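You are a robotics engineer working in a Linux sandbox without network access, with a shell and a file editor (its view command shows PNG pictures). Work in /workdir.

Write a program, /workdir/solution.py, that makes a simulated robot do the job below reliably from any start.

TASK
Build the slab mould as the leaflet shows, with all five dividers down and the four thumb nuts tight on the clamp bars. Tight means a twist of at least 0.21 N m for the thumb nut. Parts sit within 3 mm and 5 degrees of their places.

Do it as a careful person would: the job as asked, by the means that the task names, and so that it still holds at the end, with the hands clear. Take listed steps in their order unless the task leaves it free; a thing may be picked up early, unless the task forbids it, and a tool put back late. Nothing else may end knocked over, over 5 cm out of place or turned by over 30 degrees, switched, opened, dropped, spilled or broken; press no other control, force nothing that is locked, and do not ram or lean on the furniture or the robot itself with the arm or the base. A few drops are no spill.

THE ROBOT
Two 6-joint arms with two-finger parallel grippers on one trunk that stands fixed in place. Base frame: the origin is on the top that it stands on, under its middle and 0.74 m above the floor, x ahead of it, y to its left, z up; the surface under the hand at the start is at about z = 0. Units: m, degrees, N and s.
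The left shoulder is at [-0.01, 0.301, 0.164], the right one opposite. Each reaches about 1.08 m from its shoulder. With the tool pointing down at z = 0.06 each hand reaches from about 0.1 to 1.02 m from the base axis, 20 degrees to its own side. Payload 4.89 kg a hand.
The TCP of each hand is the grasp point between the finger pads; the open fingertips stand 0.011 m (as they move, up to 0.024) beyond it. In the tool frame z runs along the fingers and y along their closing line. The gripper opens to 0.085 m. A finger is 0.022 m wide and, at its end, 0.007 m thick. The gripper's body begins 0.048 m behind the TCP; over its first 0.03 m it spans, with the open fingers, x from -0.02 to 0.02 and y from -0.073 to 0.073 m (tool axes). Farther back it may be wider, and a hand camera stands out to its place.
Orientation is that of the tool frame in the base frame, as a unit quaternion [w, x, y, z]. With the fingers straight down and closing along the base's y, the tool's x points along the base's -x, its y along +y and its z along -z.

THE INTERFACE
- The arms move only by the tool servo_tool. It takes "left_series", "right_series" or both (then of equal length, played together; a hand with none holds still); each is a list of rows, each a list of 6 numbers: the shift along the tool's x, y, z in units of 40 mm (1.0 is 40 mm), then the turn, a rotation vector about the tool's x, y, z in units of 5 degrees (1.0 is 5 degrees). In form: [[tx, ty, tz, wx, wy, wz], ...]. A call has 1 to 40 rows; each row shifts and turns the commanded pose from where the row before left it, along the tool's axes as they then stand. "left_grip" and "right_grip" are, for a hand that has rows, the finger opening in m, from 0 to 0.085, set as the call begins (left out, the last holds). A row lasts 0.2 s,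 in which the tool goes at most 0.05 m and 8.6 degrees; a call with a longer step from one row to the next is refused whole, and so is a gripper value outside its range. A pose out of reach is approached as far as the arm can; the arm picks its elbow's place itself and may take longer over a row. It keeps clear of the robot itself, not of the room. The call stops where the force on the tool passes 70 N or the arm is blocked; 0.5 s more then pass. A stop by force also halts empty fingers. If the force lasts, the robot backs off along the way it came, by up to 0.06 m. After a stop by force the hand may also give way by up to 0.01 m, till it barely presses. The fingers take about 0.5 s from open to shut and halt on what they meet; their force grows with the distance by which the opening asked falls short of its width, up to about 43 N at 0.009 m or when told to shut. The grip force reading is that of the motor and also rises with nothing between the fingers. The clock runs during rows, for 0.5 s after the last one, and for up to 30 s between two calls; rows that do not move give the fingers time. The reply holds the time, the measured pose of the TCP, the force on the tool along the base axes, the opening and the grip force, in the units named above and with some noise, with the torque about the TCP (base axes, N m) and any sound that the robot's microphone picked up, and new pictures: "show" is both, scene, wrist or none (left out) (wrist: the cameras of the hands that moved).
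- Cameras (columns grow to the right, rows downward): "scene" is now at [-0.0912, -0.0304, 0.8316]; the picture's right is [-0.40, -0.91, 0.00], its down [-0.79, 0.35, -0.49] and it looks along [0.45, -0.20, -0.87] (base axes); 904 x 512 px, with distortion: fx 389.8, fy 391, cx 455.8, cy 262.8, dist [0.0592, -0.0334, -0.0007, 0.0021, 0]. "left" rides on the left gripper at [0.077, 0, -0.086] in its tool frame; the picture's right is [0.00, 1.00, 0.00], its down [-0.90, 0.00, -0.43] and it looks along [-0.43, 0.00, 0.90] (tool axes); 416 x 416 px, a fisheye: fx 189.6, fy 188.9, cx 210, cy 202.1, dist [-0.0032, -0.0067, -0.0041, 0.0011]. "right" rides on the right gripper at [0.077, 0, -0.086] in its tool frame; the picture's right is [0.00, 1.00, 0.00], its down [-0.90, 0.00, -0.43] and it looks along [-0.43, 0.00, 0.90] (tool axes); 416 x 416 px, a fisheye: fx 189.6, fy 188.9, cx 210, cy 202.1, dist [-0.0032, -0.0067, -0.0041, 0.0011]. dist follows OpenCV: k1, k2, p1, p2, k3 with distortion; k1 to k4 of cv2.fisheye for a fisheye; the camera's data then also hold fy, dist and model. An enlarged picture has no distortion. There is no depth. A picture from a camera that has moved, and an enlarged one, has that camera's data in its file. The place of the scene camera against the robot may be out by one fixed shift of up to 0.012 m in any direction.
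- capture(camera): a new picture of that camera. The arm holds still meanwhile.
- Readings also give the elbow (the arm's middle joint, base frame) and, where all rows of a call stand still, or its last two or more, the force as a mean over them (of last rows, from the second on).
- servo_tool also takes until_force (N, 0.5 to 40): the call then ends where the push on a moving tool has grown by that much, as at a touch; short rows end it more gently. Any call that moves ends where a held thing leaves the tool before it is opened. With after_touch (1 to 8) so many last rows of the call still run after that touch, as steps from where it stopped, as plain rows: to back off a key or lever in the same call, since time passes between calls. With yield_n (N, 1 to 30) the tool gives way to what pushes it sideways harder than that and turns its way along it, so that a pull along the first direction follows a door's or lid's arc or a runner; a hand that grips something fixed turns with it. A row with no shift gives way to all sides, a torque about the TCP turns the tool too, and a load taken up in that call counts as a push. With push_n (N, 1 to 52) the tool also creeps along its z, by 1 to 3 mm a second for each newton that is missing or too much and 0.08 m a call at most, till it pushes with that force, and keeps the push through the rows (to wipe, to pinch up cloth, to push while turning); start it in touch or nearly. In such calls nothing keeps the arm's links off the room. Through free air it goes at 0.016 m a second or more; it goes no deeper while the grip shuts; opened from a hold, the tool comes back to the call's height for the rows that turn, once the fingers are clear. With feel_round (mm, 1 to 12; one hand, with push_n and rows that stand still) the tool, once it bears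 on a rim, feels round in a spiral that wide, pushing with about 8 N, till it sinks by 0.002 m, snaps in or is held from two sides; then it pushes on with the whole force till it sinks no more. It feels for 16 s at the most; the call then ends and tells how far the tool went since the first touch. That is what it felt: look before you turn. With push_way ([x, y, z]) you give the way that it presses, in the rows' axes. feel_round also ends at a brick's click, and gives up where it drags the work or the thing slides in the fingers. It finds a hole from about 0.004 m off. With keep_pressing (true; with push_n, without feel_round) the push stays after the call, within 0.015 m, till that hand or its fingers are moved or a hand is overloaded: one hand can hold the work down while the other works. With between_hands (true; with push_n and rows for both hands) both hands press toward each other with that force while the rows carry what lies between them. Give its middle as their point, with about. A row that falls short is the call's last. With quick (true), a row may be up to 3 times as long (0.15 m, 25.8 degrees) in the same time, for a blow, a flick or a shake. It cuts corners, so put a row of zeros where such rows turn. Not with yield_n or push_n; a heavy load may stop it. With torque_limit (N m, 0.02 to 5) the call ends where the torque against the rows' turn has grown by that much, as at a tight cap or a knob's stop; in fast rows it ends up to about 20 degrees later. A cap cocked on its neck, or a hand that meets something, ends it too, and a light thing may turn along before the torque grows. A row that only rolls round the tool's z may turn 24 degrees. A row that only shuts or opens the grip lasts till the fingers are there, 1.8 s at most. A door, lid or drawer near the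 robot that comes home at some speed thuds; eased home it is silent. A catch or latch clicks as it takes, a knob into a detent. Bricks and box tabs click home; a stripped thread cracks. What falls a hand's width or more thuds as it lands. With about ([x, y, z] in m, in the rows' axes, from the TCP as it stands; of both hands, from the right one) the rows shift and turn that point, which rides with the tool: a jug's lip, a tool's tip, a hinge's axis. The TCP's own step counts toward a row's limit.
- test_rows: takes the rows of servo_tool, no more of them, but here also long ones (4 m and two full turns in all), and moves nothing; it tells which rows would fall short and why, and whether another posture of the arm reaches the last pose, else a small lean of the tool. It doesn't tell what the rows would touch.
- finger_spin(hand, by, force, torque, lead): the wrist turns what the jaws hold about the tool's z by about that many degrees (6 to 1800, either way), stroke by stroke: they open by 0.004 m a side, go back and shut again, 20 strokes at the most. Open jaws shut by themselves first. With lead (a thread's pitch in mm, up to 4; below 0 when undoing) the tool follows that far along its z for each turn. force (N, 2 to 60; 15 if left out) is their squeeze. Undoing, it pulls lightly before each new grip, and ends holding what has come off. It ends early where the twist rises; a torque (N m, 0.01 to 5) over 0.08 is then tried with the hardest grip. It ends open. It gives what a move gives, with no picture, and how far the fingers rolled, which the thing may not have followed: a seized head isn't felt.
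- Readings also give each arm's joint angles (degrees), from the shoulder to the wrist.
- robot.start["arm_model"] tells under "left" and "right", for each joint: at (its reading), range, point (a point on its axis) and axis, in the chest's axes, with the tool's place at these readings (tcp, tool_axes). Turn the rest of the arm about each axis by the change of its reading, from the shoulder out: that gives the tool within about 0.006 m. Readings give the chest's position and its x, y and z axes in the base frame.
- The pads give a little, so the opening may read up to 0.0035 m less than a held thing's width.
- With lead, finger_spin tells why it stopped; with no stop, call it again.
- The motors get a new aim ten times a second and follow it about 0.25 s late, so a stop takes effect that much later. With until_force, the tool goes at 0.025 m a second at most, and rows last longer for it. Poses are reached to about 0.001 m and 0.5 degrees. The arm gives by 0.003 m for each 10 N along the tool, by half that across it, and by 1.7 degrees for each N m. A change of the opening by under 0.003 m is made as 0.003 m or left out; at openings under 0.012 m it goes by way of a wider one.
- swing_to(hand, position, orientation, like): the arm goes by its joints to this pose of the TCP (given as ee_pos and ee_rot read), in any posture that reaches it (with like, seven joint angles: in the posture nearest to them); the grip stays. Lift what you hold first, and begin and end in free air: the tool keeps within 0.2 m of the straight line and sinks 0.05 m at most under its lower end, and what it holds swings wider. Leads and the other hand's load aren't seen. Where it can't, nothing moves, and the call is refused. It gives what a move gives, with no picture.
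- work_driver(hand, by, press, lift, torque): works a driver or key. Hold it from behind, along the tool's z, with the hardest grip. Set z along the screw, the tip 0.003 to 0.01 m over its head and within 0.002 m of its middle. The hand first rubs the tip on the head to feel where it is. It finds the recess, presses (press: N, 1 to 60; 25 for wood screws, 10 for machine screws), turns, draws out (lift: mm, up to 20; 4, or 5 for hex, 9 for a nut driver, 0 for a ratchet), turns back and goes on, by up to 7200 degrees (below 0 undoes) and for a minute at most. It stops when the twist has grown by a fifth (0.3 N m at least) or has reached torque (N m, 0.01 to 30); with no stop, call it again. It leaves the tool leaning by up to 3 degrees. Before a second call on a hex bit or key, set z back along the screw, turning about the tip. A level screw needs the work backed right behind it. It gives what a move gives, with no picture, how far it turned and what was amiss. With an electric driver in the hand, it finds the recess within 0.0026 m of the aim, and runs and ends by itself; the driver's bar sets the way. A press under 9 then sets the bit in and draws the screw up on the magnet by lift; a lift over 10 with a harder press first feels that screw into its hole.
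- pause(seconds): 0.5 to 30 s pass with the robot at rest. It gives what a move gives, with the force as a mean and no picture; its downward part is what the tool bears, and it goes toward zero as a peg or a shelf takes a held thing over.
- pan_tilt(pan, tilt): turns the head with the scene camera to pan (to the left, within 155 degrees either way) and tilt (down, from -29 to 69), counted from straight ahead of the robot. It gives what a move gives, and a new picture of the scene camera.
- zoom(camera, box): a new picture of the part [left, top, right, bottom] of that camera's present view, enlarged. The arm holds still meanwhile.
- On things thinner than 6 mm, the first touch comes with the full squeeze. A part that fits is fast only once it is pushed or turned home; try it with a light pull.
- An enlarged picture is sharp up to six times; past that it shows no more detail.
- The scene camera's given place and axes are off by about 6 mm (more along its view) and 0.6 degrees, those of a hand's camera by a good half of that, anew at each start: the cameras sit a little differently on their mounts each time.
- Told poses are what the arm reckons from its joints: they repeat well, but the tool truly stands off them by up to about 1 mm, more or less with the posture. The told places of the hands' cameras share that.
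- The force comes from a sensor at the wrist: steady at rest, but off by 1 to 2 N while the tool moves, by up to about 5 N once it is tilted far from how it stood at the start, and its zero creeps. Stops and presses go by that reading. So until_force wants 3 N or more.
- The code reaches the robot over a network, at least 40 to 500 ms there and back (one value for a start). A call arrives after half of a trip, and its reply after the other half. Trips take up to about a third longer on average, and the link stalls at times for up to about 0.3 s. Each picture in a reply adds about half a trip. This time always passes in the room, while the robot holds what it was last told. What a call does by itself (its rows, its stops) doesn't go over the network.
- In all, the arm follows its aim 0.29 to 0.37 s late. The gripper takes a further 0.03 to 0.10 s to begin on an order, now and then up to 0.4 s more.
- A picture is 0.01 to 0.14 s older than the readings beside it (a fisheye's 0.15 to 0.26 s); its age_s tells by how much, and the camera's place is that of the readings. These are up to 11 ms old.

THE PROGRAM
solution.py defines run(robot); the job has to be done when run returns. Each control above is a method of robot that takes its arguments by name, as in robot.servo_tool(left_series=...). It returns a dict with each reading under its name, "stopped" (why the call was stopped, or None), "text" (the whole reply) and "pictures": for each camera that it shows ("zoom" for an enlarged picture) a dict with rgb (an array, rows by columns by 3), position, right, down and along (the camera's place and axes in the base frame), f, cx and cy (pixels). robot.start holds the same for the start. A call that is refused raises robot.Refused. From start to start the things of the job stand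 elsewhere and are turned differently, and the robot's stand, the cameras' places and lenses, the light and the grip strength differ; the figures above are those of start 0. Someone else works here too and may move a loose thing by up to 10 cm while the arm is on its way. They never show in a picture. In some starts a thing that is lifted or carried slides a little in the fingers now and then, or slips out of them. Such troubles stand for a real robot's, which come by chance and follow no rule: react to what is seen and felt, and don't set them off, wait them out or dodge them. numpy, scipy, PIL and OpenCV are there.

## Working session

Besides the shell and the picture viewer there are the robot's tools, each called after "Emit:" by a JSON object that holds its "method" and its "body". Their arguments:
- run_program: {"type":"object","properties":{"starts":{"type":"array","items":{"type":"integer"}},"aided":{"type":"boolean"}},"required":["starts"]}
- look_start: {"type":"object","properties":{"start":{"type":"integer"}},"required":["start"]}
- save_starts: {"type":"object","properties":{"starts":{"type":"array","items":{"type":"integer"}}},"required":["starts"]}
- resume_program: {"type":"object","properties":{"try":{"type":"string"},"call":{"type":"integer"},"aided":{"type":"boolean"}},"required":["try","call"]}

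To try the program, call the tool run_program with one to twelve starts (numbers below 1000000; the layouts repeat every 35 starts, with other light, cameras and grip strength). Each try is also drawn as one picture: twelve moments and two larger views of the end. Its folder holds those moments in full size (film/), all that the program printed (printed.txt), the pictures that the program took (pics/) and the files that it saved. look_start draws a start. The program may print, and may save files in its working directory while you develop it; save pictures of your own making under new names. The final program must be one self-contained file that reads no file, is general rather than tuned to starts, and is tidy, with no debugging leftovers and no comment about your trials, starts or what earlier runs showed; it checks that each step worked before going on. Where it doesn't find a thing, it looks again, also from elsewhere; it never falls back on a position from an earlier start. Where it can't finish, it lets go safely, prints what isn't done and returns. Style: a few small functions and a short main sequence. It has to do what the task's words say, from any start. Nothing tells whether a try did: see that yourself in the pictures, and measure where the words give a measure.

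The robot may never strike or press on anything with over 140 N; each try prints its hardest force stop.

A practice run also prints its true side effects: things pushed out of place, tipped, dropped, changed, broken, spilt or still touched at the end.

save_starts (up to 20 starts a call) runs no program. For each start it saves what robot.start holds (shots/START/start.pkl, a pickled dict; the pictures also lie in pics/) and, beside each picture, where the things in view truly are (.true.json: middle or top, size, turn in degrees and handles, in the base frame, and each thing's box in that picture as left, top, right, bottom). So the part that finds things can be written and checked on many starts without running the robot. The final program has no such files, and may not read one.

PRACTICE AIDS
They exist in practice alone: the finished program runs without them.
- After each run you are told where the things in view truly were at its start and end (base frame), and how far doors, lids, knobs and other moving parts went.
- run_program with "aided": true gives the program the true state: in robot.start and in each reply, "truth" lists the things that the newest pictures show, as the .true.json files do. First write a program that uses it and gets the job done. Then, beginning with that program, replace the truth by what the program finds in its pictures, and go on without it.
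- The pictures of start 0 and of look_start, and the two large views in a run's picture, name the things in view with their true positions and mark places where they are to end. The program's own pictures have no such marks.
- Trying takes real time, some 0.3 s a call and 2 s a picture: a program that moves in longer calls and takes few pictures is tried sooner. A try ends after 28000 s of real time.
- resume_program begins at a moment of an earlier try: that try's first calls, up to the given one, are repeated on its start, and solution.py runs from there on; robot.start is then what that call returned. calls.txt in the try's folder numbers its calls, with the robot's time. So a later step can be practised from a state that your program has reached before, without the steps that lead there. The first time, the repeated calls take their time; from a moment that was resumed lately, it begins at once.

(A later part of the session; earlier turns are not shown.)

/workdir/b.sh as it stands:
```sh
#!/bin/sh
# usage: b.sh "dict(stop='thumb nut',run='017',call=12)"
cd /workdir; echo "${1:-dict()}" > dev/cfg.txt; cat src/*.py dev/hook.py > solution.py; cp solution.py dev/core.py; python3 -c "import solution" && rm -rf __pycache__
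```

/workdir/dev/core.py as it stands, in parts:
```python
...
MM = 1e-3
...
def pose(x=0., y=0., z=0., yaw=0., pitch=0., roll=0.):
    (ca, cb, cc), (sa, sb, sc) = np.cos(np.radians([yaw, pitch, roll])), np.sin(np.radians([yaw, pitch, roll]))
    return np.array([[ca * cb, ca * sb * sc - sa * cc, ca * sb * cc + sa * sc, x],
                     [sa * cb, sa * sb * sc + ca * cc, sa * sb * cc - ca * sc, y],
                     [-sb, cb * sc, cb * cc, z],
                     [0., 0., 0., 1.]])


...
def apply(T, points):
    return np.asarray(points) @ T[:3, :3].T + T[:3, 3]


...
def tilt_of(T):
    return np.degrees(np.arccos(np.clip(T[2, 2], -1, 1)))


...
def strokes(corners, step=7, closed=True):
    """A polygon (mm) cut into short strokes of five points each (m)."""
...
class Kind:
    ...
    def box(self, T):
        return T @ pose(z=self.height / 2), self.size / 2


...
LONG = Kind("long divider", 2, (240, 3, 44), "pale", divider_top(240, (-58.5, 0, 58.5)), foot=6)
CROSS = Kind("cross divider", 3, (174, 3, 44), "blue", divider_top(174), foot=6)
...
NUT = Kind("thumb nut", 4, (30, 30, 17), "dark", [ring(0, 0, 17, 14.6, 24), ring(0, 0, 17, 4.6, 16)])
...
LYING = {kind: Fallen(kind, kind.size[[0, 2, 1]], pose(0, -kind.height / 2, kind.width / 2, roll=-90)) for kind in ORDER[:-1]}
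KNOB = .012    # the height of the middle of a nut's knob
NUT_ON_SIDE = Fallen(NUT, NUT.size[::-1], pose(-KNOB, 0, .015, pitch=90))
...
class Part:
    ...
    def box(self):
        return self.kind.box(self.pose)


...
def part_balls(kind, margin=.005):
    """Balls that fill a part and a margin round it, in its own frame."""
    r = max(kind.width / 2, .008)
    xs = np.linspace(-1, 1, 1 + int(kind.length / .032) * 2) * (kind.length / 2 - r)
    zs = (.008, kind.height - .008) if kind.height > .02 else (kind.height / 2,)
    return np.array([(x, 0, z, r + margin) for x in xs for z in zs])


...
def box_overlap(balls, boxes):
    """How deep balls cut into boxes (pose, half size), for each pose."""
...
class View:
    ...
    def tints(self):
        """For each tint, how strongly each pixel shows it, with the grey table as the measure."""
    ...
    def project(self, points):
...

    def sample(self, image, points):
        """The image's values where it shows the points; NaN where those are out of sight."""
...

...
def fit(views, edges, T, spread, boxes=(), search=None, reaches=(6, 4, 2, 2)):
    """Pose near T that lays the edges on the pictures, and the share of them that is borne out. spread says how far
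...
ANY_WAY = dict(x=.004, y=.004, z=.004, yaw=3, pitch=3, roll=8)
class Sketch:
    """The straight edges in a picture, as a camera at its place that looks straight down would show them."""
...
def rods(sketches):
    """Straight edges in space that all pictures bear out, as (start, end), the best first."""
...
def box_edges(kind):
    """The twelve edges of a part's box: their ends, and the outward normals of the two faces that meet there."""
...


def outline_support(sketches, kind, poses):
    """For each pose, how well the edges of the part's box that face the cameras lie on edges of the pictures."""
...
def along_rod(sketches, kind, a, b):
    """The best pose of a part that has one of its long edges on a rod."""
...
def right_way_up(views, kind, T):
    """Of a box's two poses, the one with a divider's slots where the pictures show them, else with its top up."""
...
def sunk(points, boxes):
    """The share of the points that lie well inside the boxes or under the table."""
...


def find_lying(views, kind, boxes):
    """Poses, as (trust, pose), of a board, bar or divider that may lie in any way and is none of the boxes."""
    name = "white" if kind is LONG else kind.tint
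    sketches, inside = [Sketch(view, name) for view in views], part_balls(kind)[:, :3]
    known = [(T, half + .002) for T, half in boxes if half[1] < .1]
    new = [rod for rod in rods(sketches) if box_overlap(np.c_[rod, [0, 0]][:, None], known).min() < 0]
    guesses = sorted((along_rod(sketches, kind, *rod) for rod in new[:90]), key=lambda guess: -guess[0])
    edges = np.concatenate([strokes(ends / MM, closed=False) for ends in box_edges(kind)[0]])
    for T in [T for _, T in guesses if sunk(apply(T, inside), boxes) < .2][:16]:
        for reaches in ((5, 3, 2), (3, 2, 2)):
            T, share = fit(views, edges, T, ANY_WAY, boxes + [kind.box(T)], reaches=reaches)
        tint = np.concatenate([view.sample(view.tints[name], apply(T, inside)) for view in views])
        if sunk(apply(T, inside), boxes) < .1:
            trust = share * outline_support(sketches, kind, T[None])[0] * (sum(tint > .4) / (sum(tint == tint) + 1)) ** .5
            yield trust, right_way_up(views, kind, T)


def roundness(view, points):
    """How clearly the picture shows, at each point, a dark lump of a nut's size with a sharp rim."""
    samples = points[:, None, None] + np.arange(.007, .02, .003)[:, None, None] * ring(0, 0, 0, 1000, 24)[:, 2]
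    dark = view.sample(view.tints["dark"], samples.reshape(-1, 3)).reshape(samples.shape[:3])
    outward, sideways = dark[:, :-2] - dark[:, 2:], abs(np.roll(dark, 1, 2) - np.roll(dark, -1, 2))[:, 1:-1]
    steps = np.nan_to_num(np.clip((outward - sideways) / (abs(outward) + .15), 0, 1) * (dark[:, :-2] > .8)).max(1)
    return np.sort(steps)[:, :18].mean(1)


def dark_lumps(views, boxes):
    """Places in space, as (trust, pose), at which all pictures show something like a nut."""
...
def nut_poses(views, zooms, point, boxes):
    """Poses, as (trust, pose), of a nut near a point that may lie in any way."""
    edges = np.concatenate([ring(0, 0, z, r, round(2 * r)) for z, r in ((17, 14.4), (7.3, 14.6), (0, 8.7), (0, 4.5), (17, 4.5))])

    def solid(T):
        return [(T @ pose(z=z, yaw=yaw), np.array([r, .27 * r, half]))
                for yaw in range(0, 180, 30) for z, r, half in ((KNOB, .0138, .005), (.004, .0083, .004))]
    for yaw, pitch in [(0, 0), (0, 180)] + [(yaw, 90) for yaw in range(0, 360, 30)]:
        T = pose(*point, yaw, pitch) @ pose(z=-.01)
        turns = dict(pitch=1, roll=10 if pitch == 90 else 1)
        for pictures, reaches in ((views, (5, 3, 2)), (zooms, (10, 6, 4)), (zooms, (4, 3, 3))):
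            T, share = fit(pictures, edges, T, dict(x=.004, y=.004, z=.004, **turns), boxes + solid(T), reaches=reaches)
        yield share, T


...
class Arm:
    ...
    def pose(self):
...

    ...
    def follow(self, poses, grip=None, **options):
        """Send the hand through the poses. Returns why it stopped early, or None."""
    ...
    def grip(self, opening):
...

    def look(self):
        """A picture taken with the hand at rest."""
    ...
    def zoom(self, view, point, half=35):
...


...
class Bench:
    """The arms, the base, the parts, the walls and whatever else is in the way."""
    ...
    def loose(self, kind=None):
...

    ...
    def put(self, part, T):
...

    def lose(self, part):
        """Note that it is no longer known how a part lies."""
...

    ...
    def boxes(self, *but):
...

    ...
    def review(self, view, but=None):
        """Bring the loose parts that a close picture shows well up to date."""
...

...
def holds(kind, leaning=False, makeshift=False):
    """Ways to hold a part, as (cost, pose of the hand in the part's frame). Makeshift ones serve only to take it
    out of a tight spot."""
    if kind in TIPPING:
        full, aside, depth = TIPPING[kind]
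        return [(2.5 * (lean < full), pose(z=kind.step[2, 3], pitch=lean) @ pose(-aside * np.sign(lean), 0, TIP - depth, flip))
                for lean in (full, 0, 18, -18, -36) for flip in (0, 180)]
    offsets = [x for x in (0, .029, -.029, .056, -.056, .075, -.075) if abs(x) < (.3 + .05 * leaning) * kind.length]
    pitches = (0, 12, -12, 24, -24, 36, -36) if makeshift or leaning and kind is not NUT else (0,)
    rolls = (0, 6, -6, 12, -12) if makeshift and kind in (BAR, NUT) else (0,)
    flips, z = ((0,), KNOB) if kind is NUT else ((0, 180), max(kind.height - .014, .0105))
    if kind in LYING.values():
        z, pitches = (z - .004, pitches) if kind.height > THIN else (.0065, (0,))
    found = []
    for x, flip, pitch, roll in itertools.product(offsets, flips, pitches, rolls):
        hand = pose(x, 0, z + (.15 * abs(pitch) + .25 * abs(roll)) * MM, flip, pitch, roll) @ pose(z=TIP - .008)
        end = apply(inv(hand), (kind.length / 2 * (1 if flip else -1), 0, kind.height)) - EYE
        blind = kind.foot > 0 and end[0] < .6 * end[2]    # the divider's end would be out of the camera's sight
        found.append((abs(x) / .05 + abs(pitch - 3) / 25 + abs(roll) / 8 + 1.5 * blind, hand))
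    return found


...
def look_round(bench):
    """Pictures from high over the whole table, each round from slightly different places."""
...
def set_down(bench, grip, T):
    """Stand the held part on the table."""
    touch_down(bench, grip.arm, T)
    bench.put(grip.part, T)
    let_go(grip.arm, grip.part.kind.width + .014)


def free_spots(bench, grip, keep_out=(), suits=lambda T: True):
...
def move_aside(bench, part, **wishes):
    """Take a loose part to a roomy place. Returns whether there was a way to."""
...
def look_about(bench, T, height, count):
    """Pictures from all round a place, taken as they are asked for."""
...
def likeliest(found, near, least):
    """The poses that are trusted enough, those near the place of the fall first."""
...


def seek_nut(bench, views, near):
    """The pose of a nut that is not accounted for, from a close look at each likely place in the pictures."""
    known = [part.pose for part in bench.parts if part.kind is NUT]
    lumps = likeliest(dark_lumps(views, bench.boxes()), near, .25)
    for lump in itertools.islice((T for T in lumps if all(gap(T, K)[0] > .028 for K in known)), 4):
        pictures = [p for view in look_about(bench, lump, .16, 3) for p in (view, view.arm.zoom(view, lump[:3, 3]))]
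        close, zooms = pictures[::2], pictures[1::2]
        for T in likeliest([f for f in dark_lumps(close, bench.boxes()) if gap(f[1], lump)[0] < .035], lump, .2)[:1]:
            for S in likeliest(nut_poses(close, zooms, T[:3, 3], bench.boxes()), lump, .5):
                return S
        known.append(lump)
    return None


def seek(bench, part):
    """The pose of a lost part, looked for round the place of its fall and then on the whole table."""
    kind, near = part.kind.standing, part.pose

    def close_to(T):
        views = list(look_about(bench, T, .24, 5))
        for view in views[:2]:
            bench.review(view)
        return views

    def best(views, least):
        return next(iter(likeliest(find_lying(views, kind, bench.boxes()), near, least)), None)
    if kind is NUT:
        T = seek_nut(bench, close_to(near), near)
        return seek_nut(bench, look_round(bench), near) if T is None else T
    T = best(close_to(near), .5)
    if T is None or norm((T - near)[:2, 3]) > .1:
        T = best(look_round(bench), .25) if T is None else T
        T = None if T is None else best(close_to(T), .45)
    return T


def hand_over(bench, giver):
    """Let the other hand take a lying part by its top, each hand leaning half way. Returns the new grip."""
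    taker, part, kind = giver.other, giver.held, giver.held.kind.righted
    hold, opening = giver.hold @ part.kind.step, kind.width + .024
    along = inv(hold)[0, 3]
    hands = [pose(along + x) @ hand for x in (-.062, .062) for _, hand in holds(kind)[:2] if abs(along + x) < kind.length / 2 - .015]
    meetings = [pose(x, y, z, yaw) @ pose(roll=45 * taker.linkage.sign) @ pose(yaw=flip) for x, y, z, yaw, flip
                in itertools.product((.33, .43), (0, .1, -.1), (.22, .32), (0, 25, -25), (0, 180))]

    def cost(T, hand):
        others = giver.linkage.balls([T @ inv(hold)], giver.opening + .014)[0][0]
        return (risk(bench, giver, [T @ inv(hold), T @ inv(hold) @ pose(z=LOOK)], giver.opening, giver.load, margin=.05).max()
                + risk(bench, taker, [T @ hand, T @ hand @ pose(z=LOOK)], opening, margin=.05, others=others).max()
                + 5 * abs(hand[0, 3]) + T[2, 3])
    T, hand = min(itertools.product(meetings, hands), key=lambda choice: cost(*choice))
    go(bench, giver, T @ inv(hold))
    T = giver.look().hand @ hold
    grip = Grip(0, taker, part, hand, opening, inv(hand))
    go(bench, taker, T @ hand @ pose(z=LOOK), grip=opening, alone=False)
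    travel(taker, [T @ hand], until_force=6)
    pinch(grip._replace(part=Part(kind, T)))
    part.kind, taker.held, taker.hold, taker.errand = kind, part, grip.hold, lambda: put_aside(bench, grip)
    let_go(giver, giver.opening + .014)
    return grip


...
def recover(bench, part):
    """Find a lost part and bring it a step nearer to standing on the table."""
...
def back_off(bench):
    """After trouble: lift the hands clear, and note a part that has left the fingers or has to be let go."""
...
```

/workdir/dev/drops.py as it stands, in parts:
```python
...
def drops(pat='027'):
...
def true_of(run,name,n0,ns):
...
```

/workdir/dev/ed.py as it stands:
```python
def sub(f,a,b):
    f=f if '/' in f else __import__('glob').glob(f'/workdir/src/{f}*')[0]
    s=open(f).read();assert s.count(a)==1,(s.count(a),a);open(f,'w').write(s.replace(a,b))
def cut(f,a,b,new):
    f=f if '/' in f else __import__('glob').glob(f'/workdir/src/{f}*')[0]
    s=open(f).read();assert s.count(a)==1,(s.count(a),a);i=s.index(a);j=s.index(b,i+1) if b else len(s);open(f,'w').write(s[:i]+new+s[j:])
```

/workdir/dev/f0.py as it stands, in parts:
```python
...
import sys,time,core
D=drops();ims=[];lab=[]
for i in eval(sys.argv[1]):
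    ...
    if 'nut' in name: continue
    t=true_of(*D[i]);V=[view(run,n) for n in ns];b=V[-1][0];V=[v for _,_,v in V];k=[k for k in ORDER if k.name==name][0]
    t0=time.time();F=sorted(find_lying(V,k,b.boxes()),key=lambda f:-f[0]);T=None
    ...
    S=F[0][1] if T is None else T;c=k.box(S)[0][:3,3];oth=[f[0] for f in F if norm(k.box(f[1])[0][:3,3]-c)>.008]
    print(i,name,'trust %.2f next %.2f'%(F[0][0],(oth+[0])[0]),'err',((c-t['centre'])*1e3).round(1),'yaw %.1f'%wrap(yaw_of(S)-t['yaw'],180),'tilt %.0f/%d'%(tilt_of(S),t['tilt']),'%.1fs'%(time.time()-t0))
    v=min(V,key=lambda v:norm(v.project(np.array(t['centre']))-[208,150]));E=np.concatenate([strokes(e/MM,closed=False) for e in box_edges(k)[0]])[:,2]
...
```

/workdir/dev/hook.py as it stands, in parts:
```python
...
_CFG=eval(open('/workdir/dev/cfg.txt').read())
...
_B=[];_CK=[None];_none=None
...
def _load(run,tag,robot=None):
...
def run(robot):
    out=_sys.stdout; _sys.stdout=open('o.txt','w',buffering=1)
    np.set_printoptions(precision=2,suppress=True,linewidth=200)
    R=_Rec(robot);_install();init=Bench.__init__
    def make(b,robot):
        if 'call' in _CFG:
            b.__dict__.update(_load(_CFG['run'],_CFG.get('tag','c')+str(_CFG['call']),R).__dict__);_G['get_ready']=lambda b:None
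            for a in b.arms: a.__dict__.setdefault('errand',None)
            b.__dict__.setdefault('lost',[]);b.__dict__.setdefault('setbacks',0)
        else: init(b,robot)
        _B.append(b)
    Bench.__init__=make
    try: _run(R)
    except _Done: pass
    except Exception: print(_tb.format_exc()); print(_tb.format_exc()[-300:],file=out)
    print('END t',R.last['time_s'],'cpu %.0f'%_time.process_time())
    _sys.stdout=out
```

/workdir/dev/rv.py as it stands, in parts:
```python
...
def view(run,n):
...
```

View /workdir/dev/m.jpg

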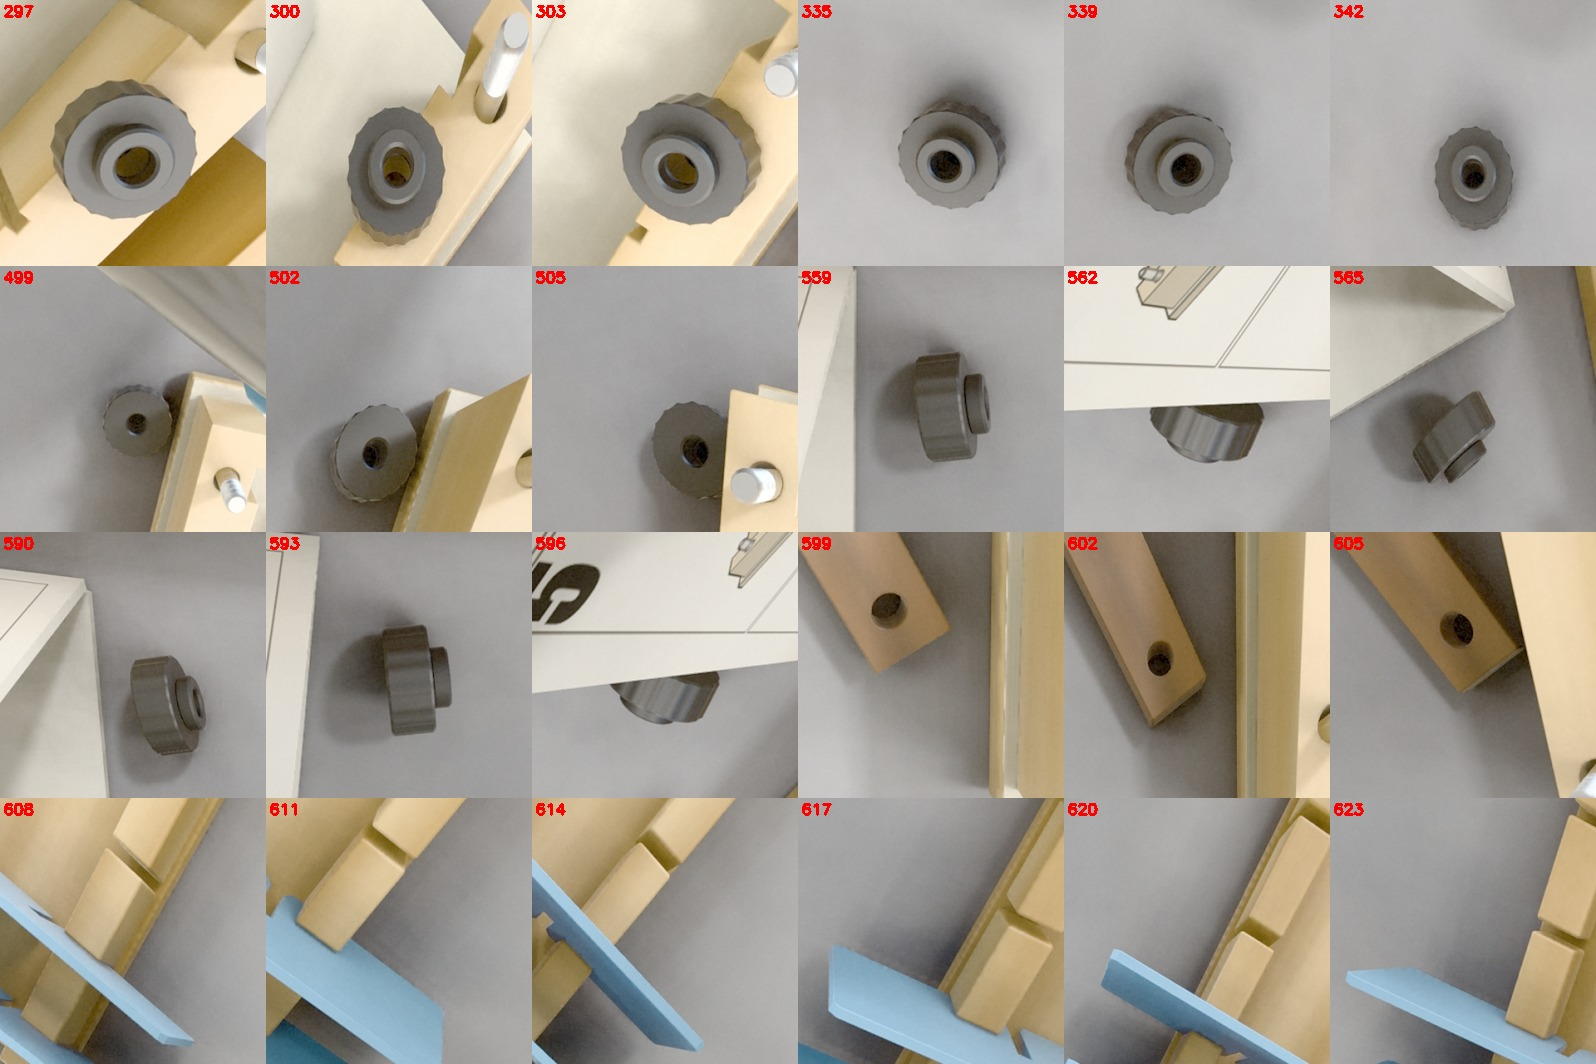

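```bash
cd /workdir/dev && python3 - <<'E'
from ed import *
sub('10','KNOB = .012','KNOB = .011')
sub('40','((0,), KNOB)','((0,), .012)')
sub('27','((17, 14.4), (7.3, 14.6), (0, 8.7), (0, 4.5), (17, 4.5))','((16.8, 14.5), (5.2, 14.6), (0, 7.7), (0, 4.5), (17, 4.5))')
sub('27','((KNOB, .0138, .005), (.004, .0083, .004))','((KNOB, .014, .006), (.003, .0076, .003))')
sub('./hook.py',"print('END t',R.last['time_s']","print('END t',_B[0].readings['time_s']")
sub('./hook.py',"            for a in b.arms: a.__dict__","            if 'clutter' in _CFG: b.clutter=_load(_CFG['run'],'c%d'%_CFG['clutter']).clutter\n            for a in b.arms: a.__dict__")
E
cd ..; ./b.sh; cd dev; cat > n2.py <<'E'
from drops import *
import copy
run='028_start16'
def half(v):
    w=copy.copy(v);w.lens=dict(v.lens,f=v.lens['f']/2,fy=v.lens.get('fy',v.lens['f'])/2,cx=(v.lens['cx']-.5)/2,cy=(v.lens['cy']-.5)/2);w.rgb=cv2.resize(v.rgb,None,fx=.5,fy=.5,interpolation=cv2.INTER_AREA)
    w.image=cv2.GaussianBlur(255*(w.rgb.astype(np.float32)/255+.02)**.7,(0,0),.6);return w
for g in ((297,300,303),(335,339,342),(499,502,505),(559,562,565),(590,593,596),(599,602,605),(608,611,614),(617,620,623)):
    Z=[view(run,n)[2] for n in g];V=[view(run,n-1) for n in g];b=V[0][0];V=[v[2] for v in V]
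    s,T=max([f for f in dark_lumps(V,b.boxes()) if norm(Z[0].project(f[1][:3,3])-208)<90],key=lambda f:f[0])
    for zz in (Z,[half(z) for z in Z]):
        print(g[0],*['%.2f%s t%.0f'%(s,(apply(S,(0,0,.0085))*1e3).round(),tilt_of(S)) for s,S in sorted(nut_poses(V,zz,T[:3,3],b.boxes()),key=lambda f:-f[0])[:3]])
E
python3 n2.py; grep -n -A22 "recover long" ../runs/028_start16/o.txt | cut -c1-90 | grep LOOK
```

```text
297 0.75[252. -92.  71.] t1 0.68[252. -92.  75.] t179 0.33[253. -90.  80.] t90
297 0.91[252. -91.  75.] t179 0.83[252. -92.  71.] t1 0.42[251. -95.  78.] t91
335 0.83[150.   1.   9.] t180 0.78[150.   1.   5.] t1 0.40[147.  -1.   9.] t92
335 0.94[150.   1.   9.] t179 0.84[150.   1.   5.] t2 0.54[145.   4.   6.] t92
499 0.81[ 220. -317.   10.] t1 0.44[ 225. -314.   13.] t90 0.43[ 221. -322.   12.] t86
499 0.89[ 220. -317.   10.] t0 0.60[ 220. -317.   14.] t178 0.51[ 225. -314.   11.] t90
559 0.53[ 550. -166.   15.] t94 0.44[ 549. -166.   13.] t2 0.42[ 550. -166.   17.] t178
559 0.70[ 549. -166.   16.] t95 0.67[ 549. -166.   14.] t95 0.55[ 552. -166.    6.] t89
590 0.58[ 550. -165.   15.] t91 0.35[ 550. -166.   10.] t2 0.31[ 548. -169.   10.] t92
590 0.84[ 550. -165.   16.] t88 0.74[ 550. -165.   15.] t90 0.59[ 549. -164.    3.] t90
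599 0.16[ 453. -309.   12.] t90 0.16[ 453. -316.   11.] t88 0.16[ 451. -313.   14.] t88
599 0.33[ 453. -320.    2.] t89 0.28[ 457. -307.   17.] t90 0.28[ 452. -308.   11.] t91
608 0.19[ 338. -638.   10.] t87 0.13[ 341. -639.   12.] t90 0.13[ 341. -641.   12.] t90
608 0.30[ 343. -645.   11.] t90 0.29[ 337. -638.   10.] t89 0.25[ 340. -636.   18.] t90
617 0.21[ 218. -623.   19.] t91 0.21[ 219. -621.   20.] t90 0.19[ 214. -623.   24.] t90
617 0.34[ 219. -623.   19.] t91 0.32[ 218. -620.   20.] t89 0.30[ 218. -620.   16.] t90
321-   # 508 t877 R 1 LOOK [465.1 -153.7 240.5 | 23.9 0.0 -0.2] F -0.29 0.22 -1.2 M -0.07 
323-   # 510 t879 R 1 LOOK [443.4 -68.1 240.8 | 23.9 0.0 -0.2] F 0.16 0.19 -1.16 M 0.0 0.0
325-   # 512 t881 R 1 LOOK [356.3 -64.2 239.7 | 23.9 -0.1 -0.0] F 0.02 0.32 -1.15 M -0.07 
327-   # 514 t883 R 1 LOOK [323.4 -145.8 239.1 | 23.9 0.0 0.0] F 0.19 0.51 -1.28 M -0.04 -
329-   # 516 t886 R 1 LOOK [391.3 -202.2 239.0 | 23.9 -0.4 0.0] F -0.16 0.5 -1.26 M -0.07 
337-   # 518 t896 L 1 LOOK [331.7 97.7 380.5 | -0.7 0.2 0.2] F -0.03 -0.8 0.89 M 0.11 -0.0
339-   # 520 t899 R 1 LOOK [391.2 -202.0 379.3 | 0.0 0.0 0.2] F -0.05 0.4 -1.27 M -0.04 -0
```

```bash
cd /workdir/dev && python3 - <<'E'
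from ed import *
sub('27','        yield share, T\n','        yield share * (1.1 if pitch == 180 else 1), T    # a nut on its head also shows the edges of an upright one\n')
sub('55','view.arm.zoom(view, lump[:3, 3])','view.arm.zoom(view, lump[:3, 3], 70)')
E
cd ..; ./b.sh; cd dev; cat > f3.py <<'E'
from drops import *
run='028_start16';V=[view(run,n) for n in range(508,517,2)];b=V[-1][0];V=[v[2] for v in V];boxes=b.boxes()
S=[Sketch(v,'white') for v in V];T=pose(.341,-.153,.016,1)
print(outline_support(S,LONG,T[None]))
known = [(T, half + .002) for T, half in boxes if half[1] < .1]
new = [rod for rod in rods(S) if box_overlap(np.c_[rod, [0, 0]][:, None], known).min() < 0]
print(len(new),[(i,(apply(inv(T),r)*1e3).round().tolist()) for i,r in enumerate(new) if abs(apply(inv(T),r)[:,1]).max()<.005][:8])
edges = np.concatenate([strokes(ends / MM, closed=False) for ends in box_edges(LONG)[0]])
print(fit(V,edges,T,ANY_WAY,boxes+[LONG.box(T)],reaches=(3,2,2))[1], sunk(apply(T,part_balls(LONG)[:,:3]),boxes))
for p in b.parts: print(p.kind.name,e6(p.pose))
E
python3 f3.py
```

```text
[0.515]
1843 [(25, [[118.0, -3.0, 38.0], [-117.0, -4.0, 38.0]]), (30, [[124.0, -3.0, 38.0], [-119.0, -4.0, 38.0]]), (31, [[118.0, -3.0, 38.0], [-113.0, -5.0, 38.0]]), (32, [[121.0, -3.0, 38.0], [-118.0, -4.0, 38.0]]), (53, [[128.0, 1.0, -4.0], [-139.0, -1.0, 2.0]]), (58, [[128.0, 1.0, -1.0], [-137.0, -1.0, -1.0]]), (100, [[-116.0, -0.0, 2.0], [88.0, 2.0, 2.0]]), (148, [[133.0, 1.0, 11.0], [-129.0, 1.0, 5.0]])]
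0.9323583180987203 0.0
side board [344.1 -278.1 16.0 | 1.5 0.0 0.0]
side board [339.8 -81.5 16.0 | -178.5 0.0 0.0]
long divider [342.7 -207.2 16.0 | 1.4 0.0 0.0]
cross divider [273.9 -648.3 6.0 | -7.8 0.0 0.0]
cross divider [271.2 -678.8 6.0 | -7.8 0.0 0.0]
clamp bar [445.3 -808.7 0.0 | 3.5 0.0 0.0]
end board [318.0 -25.5 0.0 | 3.0 0.0 0.0]
end board [464.8 -176.6 16.0 | 91.2 0.0 0.0]
thumb nut [468.1 -647.1 0.0 | 0.0 0.0 0.0]
thumb nut [150.0 0.5 0.0 | 91.9 0.0 0.0]
clamp bar [343.9 -370.3 0.0 | -151.5 0.0 0.0]
cross divider [400.0 48.3 0.0 | -30.3 0.0 0.0]
thumb nut [220.5 -317.1 0.0 | 158.2 0.0 0.0]
```

```bash
cd /workdir/dev && python3 - <<'E'
from ed import *
cut('27','def find_lying','def roundness','''def distinct(items, points, apart, count):
    """The first few items whose points do not all lie near those of an earlier one."""
    kept = []
    for item in items:
        own = points(item)
        if len(kept) < count and all(norm(own[:, None] - other, axis=2).min(1).max() > apart for other in kept):
            kept.append(own)
            yield item


def find_lying(views, kind, boxes):
    """Poses, as (trust, pose), of a board, bar or divider that may lie in any way and is none of the boxes."""
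    name, ends, inside = "white" if kind is LONG else kind.tint, box_edges(kind)[0], part_balls(kind)[:, :3]
    sketches = [Sketch(view, name) for view in views]
    known = [(T, half + .002) for T, half in boxes if half[1] < .1]
    new = [rod for rod in distinct(rods(sketches), np.array, .006, 300)
           if box_overlap(np.c_[rod, [0, 0]][:, None], known).min() < 0]
    guesses = sorted((along_rod(sketches, kind, *rod) for rod in new[:90]), key=lambda guess: -guess[0])
    guesses = [T for _, T in guesses if sunk(apply(T, inside), boxes) < .2]
    edges = np.concatenate([strokes(pair / MM, closed=False) for pair in ends])
    for T in distinct(guesses, lambda T: apply(T, ends[:4].reshape(-1, 3)), .004, 24):
        for reaches in ((5, 3, 2), (3, 2, 2)):
            T, share = fit(views, edges, T, ANY_WAY, boxes + [kind.box(T)], reaches=reaches)
        tint = np.concatenate([view.sample(view.tints[name], apply(T, inside)) for view in views])
        if sunk(apply(T, inside), boxes) < .1:
            tinted = sum(tint > .4) / (sum(np.isfinite(tint)) + 1)
            yield share * (outline_support(sketches, kind, T[None])[0] * tinted) ** .5, right_way_up(views, kind, T)


''')
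s=open('f0.py').read()
s=s.replace("D=drops();","D=drops()+[('028_start16','long divider',0,list(range(508,517,2)))];").replace("t=true_of(*D[i]);","t=true_of(*D[10 if i==30 else i]);")
s=s.replace("'%.1fs'%","*['%.2f%s'%(f[0],((k.box(f[1])[0][:3,3]-t['centre'])*1e3).round()) for f in F if norm(k.box(f[1])[0][:3,3]-c)>.008][:2],'%.1fs'%")
open('f0.py','w').write(s)
E
cd ..; ./b.sh; cd dev; python3 f0.py "range(16)" > /tmp/a & python3 f0.py "range(16,31)" > /tmp/b; wait; cat /tmp/a /tmp/b
```

```text
1 end board trust 0.75 next 0.51 err [ 0.3 -0.2 -2.8] yaw 0.2 tilt 1/0 0.51[-123. -138.    8.] 0.50[-121. -139.   14.] 5.8s
2 side board trust 0.82 next 0.56 err [-0.6 -0.5  0.3] yaw 0.0 tilt 68/67 0.56[ 54. 426.  -4.] 0.56[ 54. 426.  -7.] 6.4s
3 long divider trust 0.85 next 0.72 err [ 0.5  0.6 -2. ] yaw 0.2 tilt 95/90 0.72[114. 204.  13.] 0.72[114. 204.  13.] 5.9s
4 cross divider trust 0.88 next 0.37 err [-0.6 -0.4 -1.5] yaw -0.1 tilt 90/90 0.37[-243.  113.   69.] 0.32[ -63. -277.   22.] 4.8s
5 clamp bar trust 0.76 next 0.61 err [-5.9 -0.6  3.4] yaw 0.4 tilt 10/10 0.61[  39. -179.   -0.] 0.61[-62. 109. -22.] 5.5s
6 end board trust 0.87 next 0.85 err [ 42.5 -98.3   6.1] yaw 16.3 tilt 88/100 0.85[-0. -1. -1.] 0.85[-0. -1. -1.] 5.4s
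8 long divider trust 0.90 next 0.72 err [-0.3  0.1  0. ] yaw 0.4 tilt 89/89 0.72[130. 200.   0.] 0.72[129. 200.   1.] 6.4s
10 long divider trust 0.76 next 0.58 err [ 0.3 -0.6 -0.8] yaw 0.3 tilt 0/0 0.58[-128.  -35.  -30.] 0.57[-128.  -36.  -30.] 6.7s
12 cross divider trust 0.94 next 0.55 err [-0.6 -0.3 -0.3] yaw 0.5 tilt 87/90 0.55[-61. -78.  14.] 0.55[ -62. -103.   -6.] 5.0s
13 clamp bar trust 0.77 next 0.59 err [-0.7 -1.5  0.3] yaw 0.4 tilt 4/0 0.59[ 5.  3. 13.] 0.58[  2. -10.  -3.] 5.4s
16 end board trust 0.94 next 0.57 err [-1.1  0.3  0.6] yaw 0.1 tilt 88/90 0.57[115. 177.   3.] 0.56[ 80. 173.  27.] 5.6s
17 side board trust 0.87 next 0.50 err [0.1 0.2 0. ] yaw 0.6 tilt 1/0 0.50[ 12. -61.   5.] 0.48[ 243. -403.    7.] 7.4s
18 long divider trust 0.91 next 0.53 err [-1.1 -0.3  0.5] yaw 0.7 tilt 90/90 0.53[205.  57.  34.] 0.29[14. 17. 39.] 5.5s
19 cross divider trust 0.91 next 0.51 err [-0.6 -0.7 -1.1] yaw 0.4 tilt 89/90 0.51[-244.   53.   81.] 0.51[ 109. -356.   -2.] 4.8s
20 clamp bar trust 0.79 next 0.60 err [-0.5  0.5  0.4] yaw -0.1 tilt 0/180 0.60[ -2. -10.  -6.] 0.58[-40. 265.  -4.] 5.7s
21 end board trust 0.83 next 0.41 err [-0.2 -0.4  0.6] yaw 0.6 tilt 87/90 0.41[-5.  2. 18.] 0.37[16. -3.  0.] 5.5s
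23 long divider trust 0.91 next 0.75 err [-0.1 -0.4  0. ] yaw -0.0 tilt 91/90 0.75[-20. -93. -18.] 0.75[-20. -93. -18.] 5.9s
25 long divider trust 0.89 next 0.57 err [0.  0.1 1. ] yaw 0.1 tilt 77/76 0.57[186.  85. -20.] 0.47[-95.  59.   5.] 6.8s
27 cross divider trust 0.81 next 0.41 err [ 0.3 -0.   0.7] yaw 0.4 tilt 130/132 0.41[43. -2. 19.] 0.41[ 32.  10. -22.] 4.9s
28 clamp bar trust 0.84 next 0.30 err [0.5 0.5 0.5] yaw 0.1 tilt 3/0 0.30[-19.  27. -16.] 0.29[-12.  26. -13.] 5.8s
30 long divider trust 0.68 next 0.56 err [-0.  -0.5 -0.2] yaw 0.4 tilt 0/0 0.56[-27. -91. -23.] 0.55[  2. -64.  -2.] 7.3s
```

```bash
cd /workdir/dev && python3 - <<'E'
from ed import *
cut('55','def seek(','def hand_over','''def seek(bench, part):
    """The pose of a lost part, looked for round the place of its fall and then on the whole table."""
    kind, near = part.kind.standing, part.pose

    def close_to(place):
        views = list(look_about(bench, place, .24, 5))
        for view in views[:2]:
            bench.review(view)
        return views

    def places():
        yield near
        found = likeliest(find_lying(look_round(bench), kind, bench.boxes()), near, .4)
        yield from distinct(found, lambda T: T[None, :3, 3], .08, 3)
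    if kind is NUT:
        T = seek_nut(bench, close_to(near), near)
        return seek_nut(bench, look_round(bench), near) if T is None else T
    for place in places():
        found = likeliest(find_lying(close_to(place), kind, bench.boxes()), near, .64)
        if found and norm((found[0] - place)[:2, 3]) > .12:
            found = likeliest(find_lying(close_to(found[0]), kind, bench.boxes()), near, .64)
        if found:
            return found[0]
    return None


''')
sub('50','''    bench.put(grip.part, T)
    let_go''','''    bench.put(grip.part, T)
    if grip.part.kind.foot:    # a divider is steadied between nearly shut fingers till it has stopped rocking
        grip.arm.follow([grip.arm.aim] * 10, grip=grip.part.kind.width + .003)
    let_go''')
E
cat > x4.py <<'E'
def _run(robot):
    b=Bench(robot)
    for k in (LONG,CROSS):
        part=max(b.loose(k),key=lambda p:p.pose[1,3]*(1 if k is LONG else -1))
        for i in range(6):
            try:
                move_aside(b,part,keep_out=[part.box] if i%2 else [])
                a=min(b.arms,key=lambda a:a.aim[2,3]);a.look();T=a.readings['truth'];T=T['things'] if isinstance(T,dict) else T
                t=min([t for t in T if t['name']==k.name],key=lambda t:norm(t['centre']-part.pose[:3,3]));print('RESULT',k.name,t['tilt'])
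                if t['tilt']>20:
                    b.lose(part)
                    for _ in range(4):
                        if b.lost: recover(b,part)
            except Trouble: back_off(b);break
E
cd ..; ./b.sh "dict(run='027_start16',call=126,code='x4.py')"
```

```text
(no output)
```

Emit:
{"method": "resume_program", "body": {"try": "027_start16", "call": 126, "aided": true}}

```text
start 16: the program ran to its end; ended at 524 s after 163 calls; force stops 0; side effects: none; picture: runs/029_start16/film.png
truly, at the start (base frame, m): slab mould base middle [0.343, -0.338, 0.046], turned -179.0 degrees; side board middle [0.366, -0.142, 0.025], turned 0.0 degrees; end board middle [0.318, -0.025, 0.025], turned 3.0 degrees; clamp bar middle [0.35, -0.754, 0.006], turned 3.0 degrees; side board middle [0.338, -0.087, 0.025], turned 176.0 degrees; end board middle [0.309, 0.02, 0.025], turned 175.0 degrees; clamp bar middle [0.446, -0.808, 0.006], turned 4.0 degrees; long divider middle [0.29, -0.547, 0.028], turned -8.0 degrees; long divider middle [0.285, -0.58, 0.028], turned -8.0 degrees; cross divider middle [0.28, -0.612, 0.028], turned -8.0 degrees; cross divider middle [0.276, -0.645, 0.028], turned -8.0 degrees; cross divider middle [0.271, -0.678, 0.028], turned -8.0 degrees; thumb nut middle [0.564, -0.02, 0.009], turned 47.0 degrees; thumb nut middle [0.468, -0.011, 0.009], turned -56.0 degrees; thumb nut middle [0.469, -0.647, 0.009], turned -171.0 degrees; thumb nut middle [0.607, -0.69, 0.009], turned -2.0 degrees
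truly, at the end (base frame, m): slab mould base middle [0.342, -0.18, 0.046], turned -179.0 degrees; side board middle [0.344, -0.278, 0.041], turned 1.0 degrees; end board middle [0.318, -0.025, 0.025], turned 3.0 degrees; clamp bar middle [0.35, -0.754, 0.006], turned 3.0 degrees; side board middle [0.34, -0.082, 0.041], turned -178.0 degrees; end board middle [0.465, -0.177, 0.041], turned 91.0 degrees; clamp bar middle [0.446, -0.808, 0.006], turned 4.0 degrees; long divider middle [0.151, -0.751, 0.022], turned -60.0 degrees; long divider middle [0.285, -0.58, 0.028], turned -8.0 degrees; cross divider middle [0.28, -0.612, 0.028], turned -8.0 degrees; cross divider middle [0.276, -0.645, 0.028], turned -8.0 degrees; cross divider middle [0.401, -0.4, 0.022], turned -30.0 degrees; thumb nut middle [0.564, -0.02, 0.009], turned 47.0 degrees; thumb nut middle [0.468, -0.011, 0.009], turned -56.0 degrees; thumb nut middle [0.469, -0.647, 0.009], turned -171.0 degrees; leaflet middle [0.619, -0.399, 0.133], turned -88.0 degrees
```

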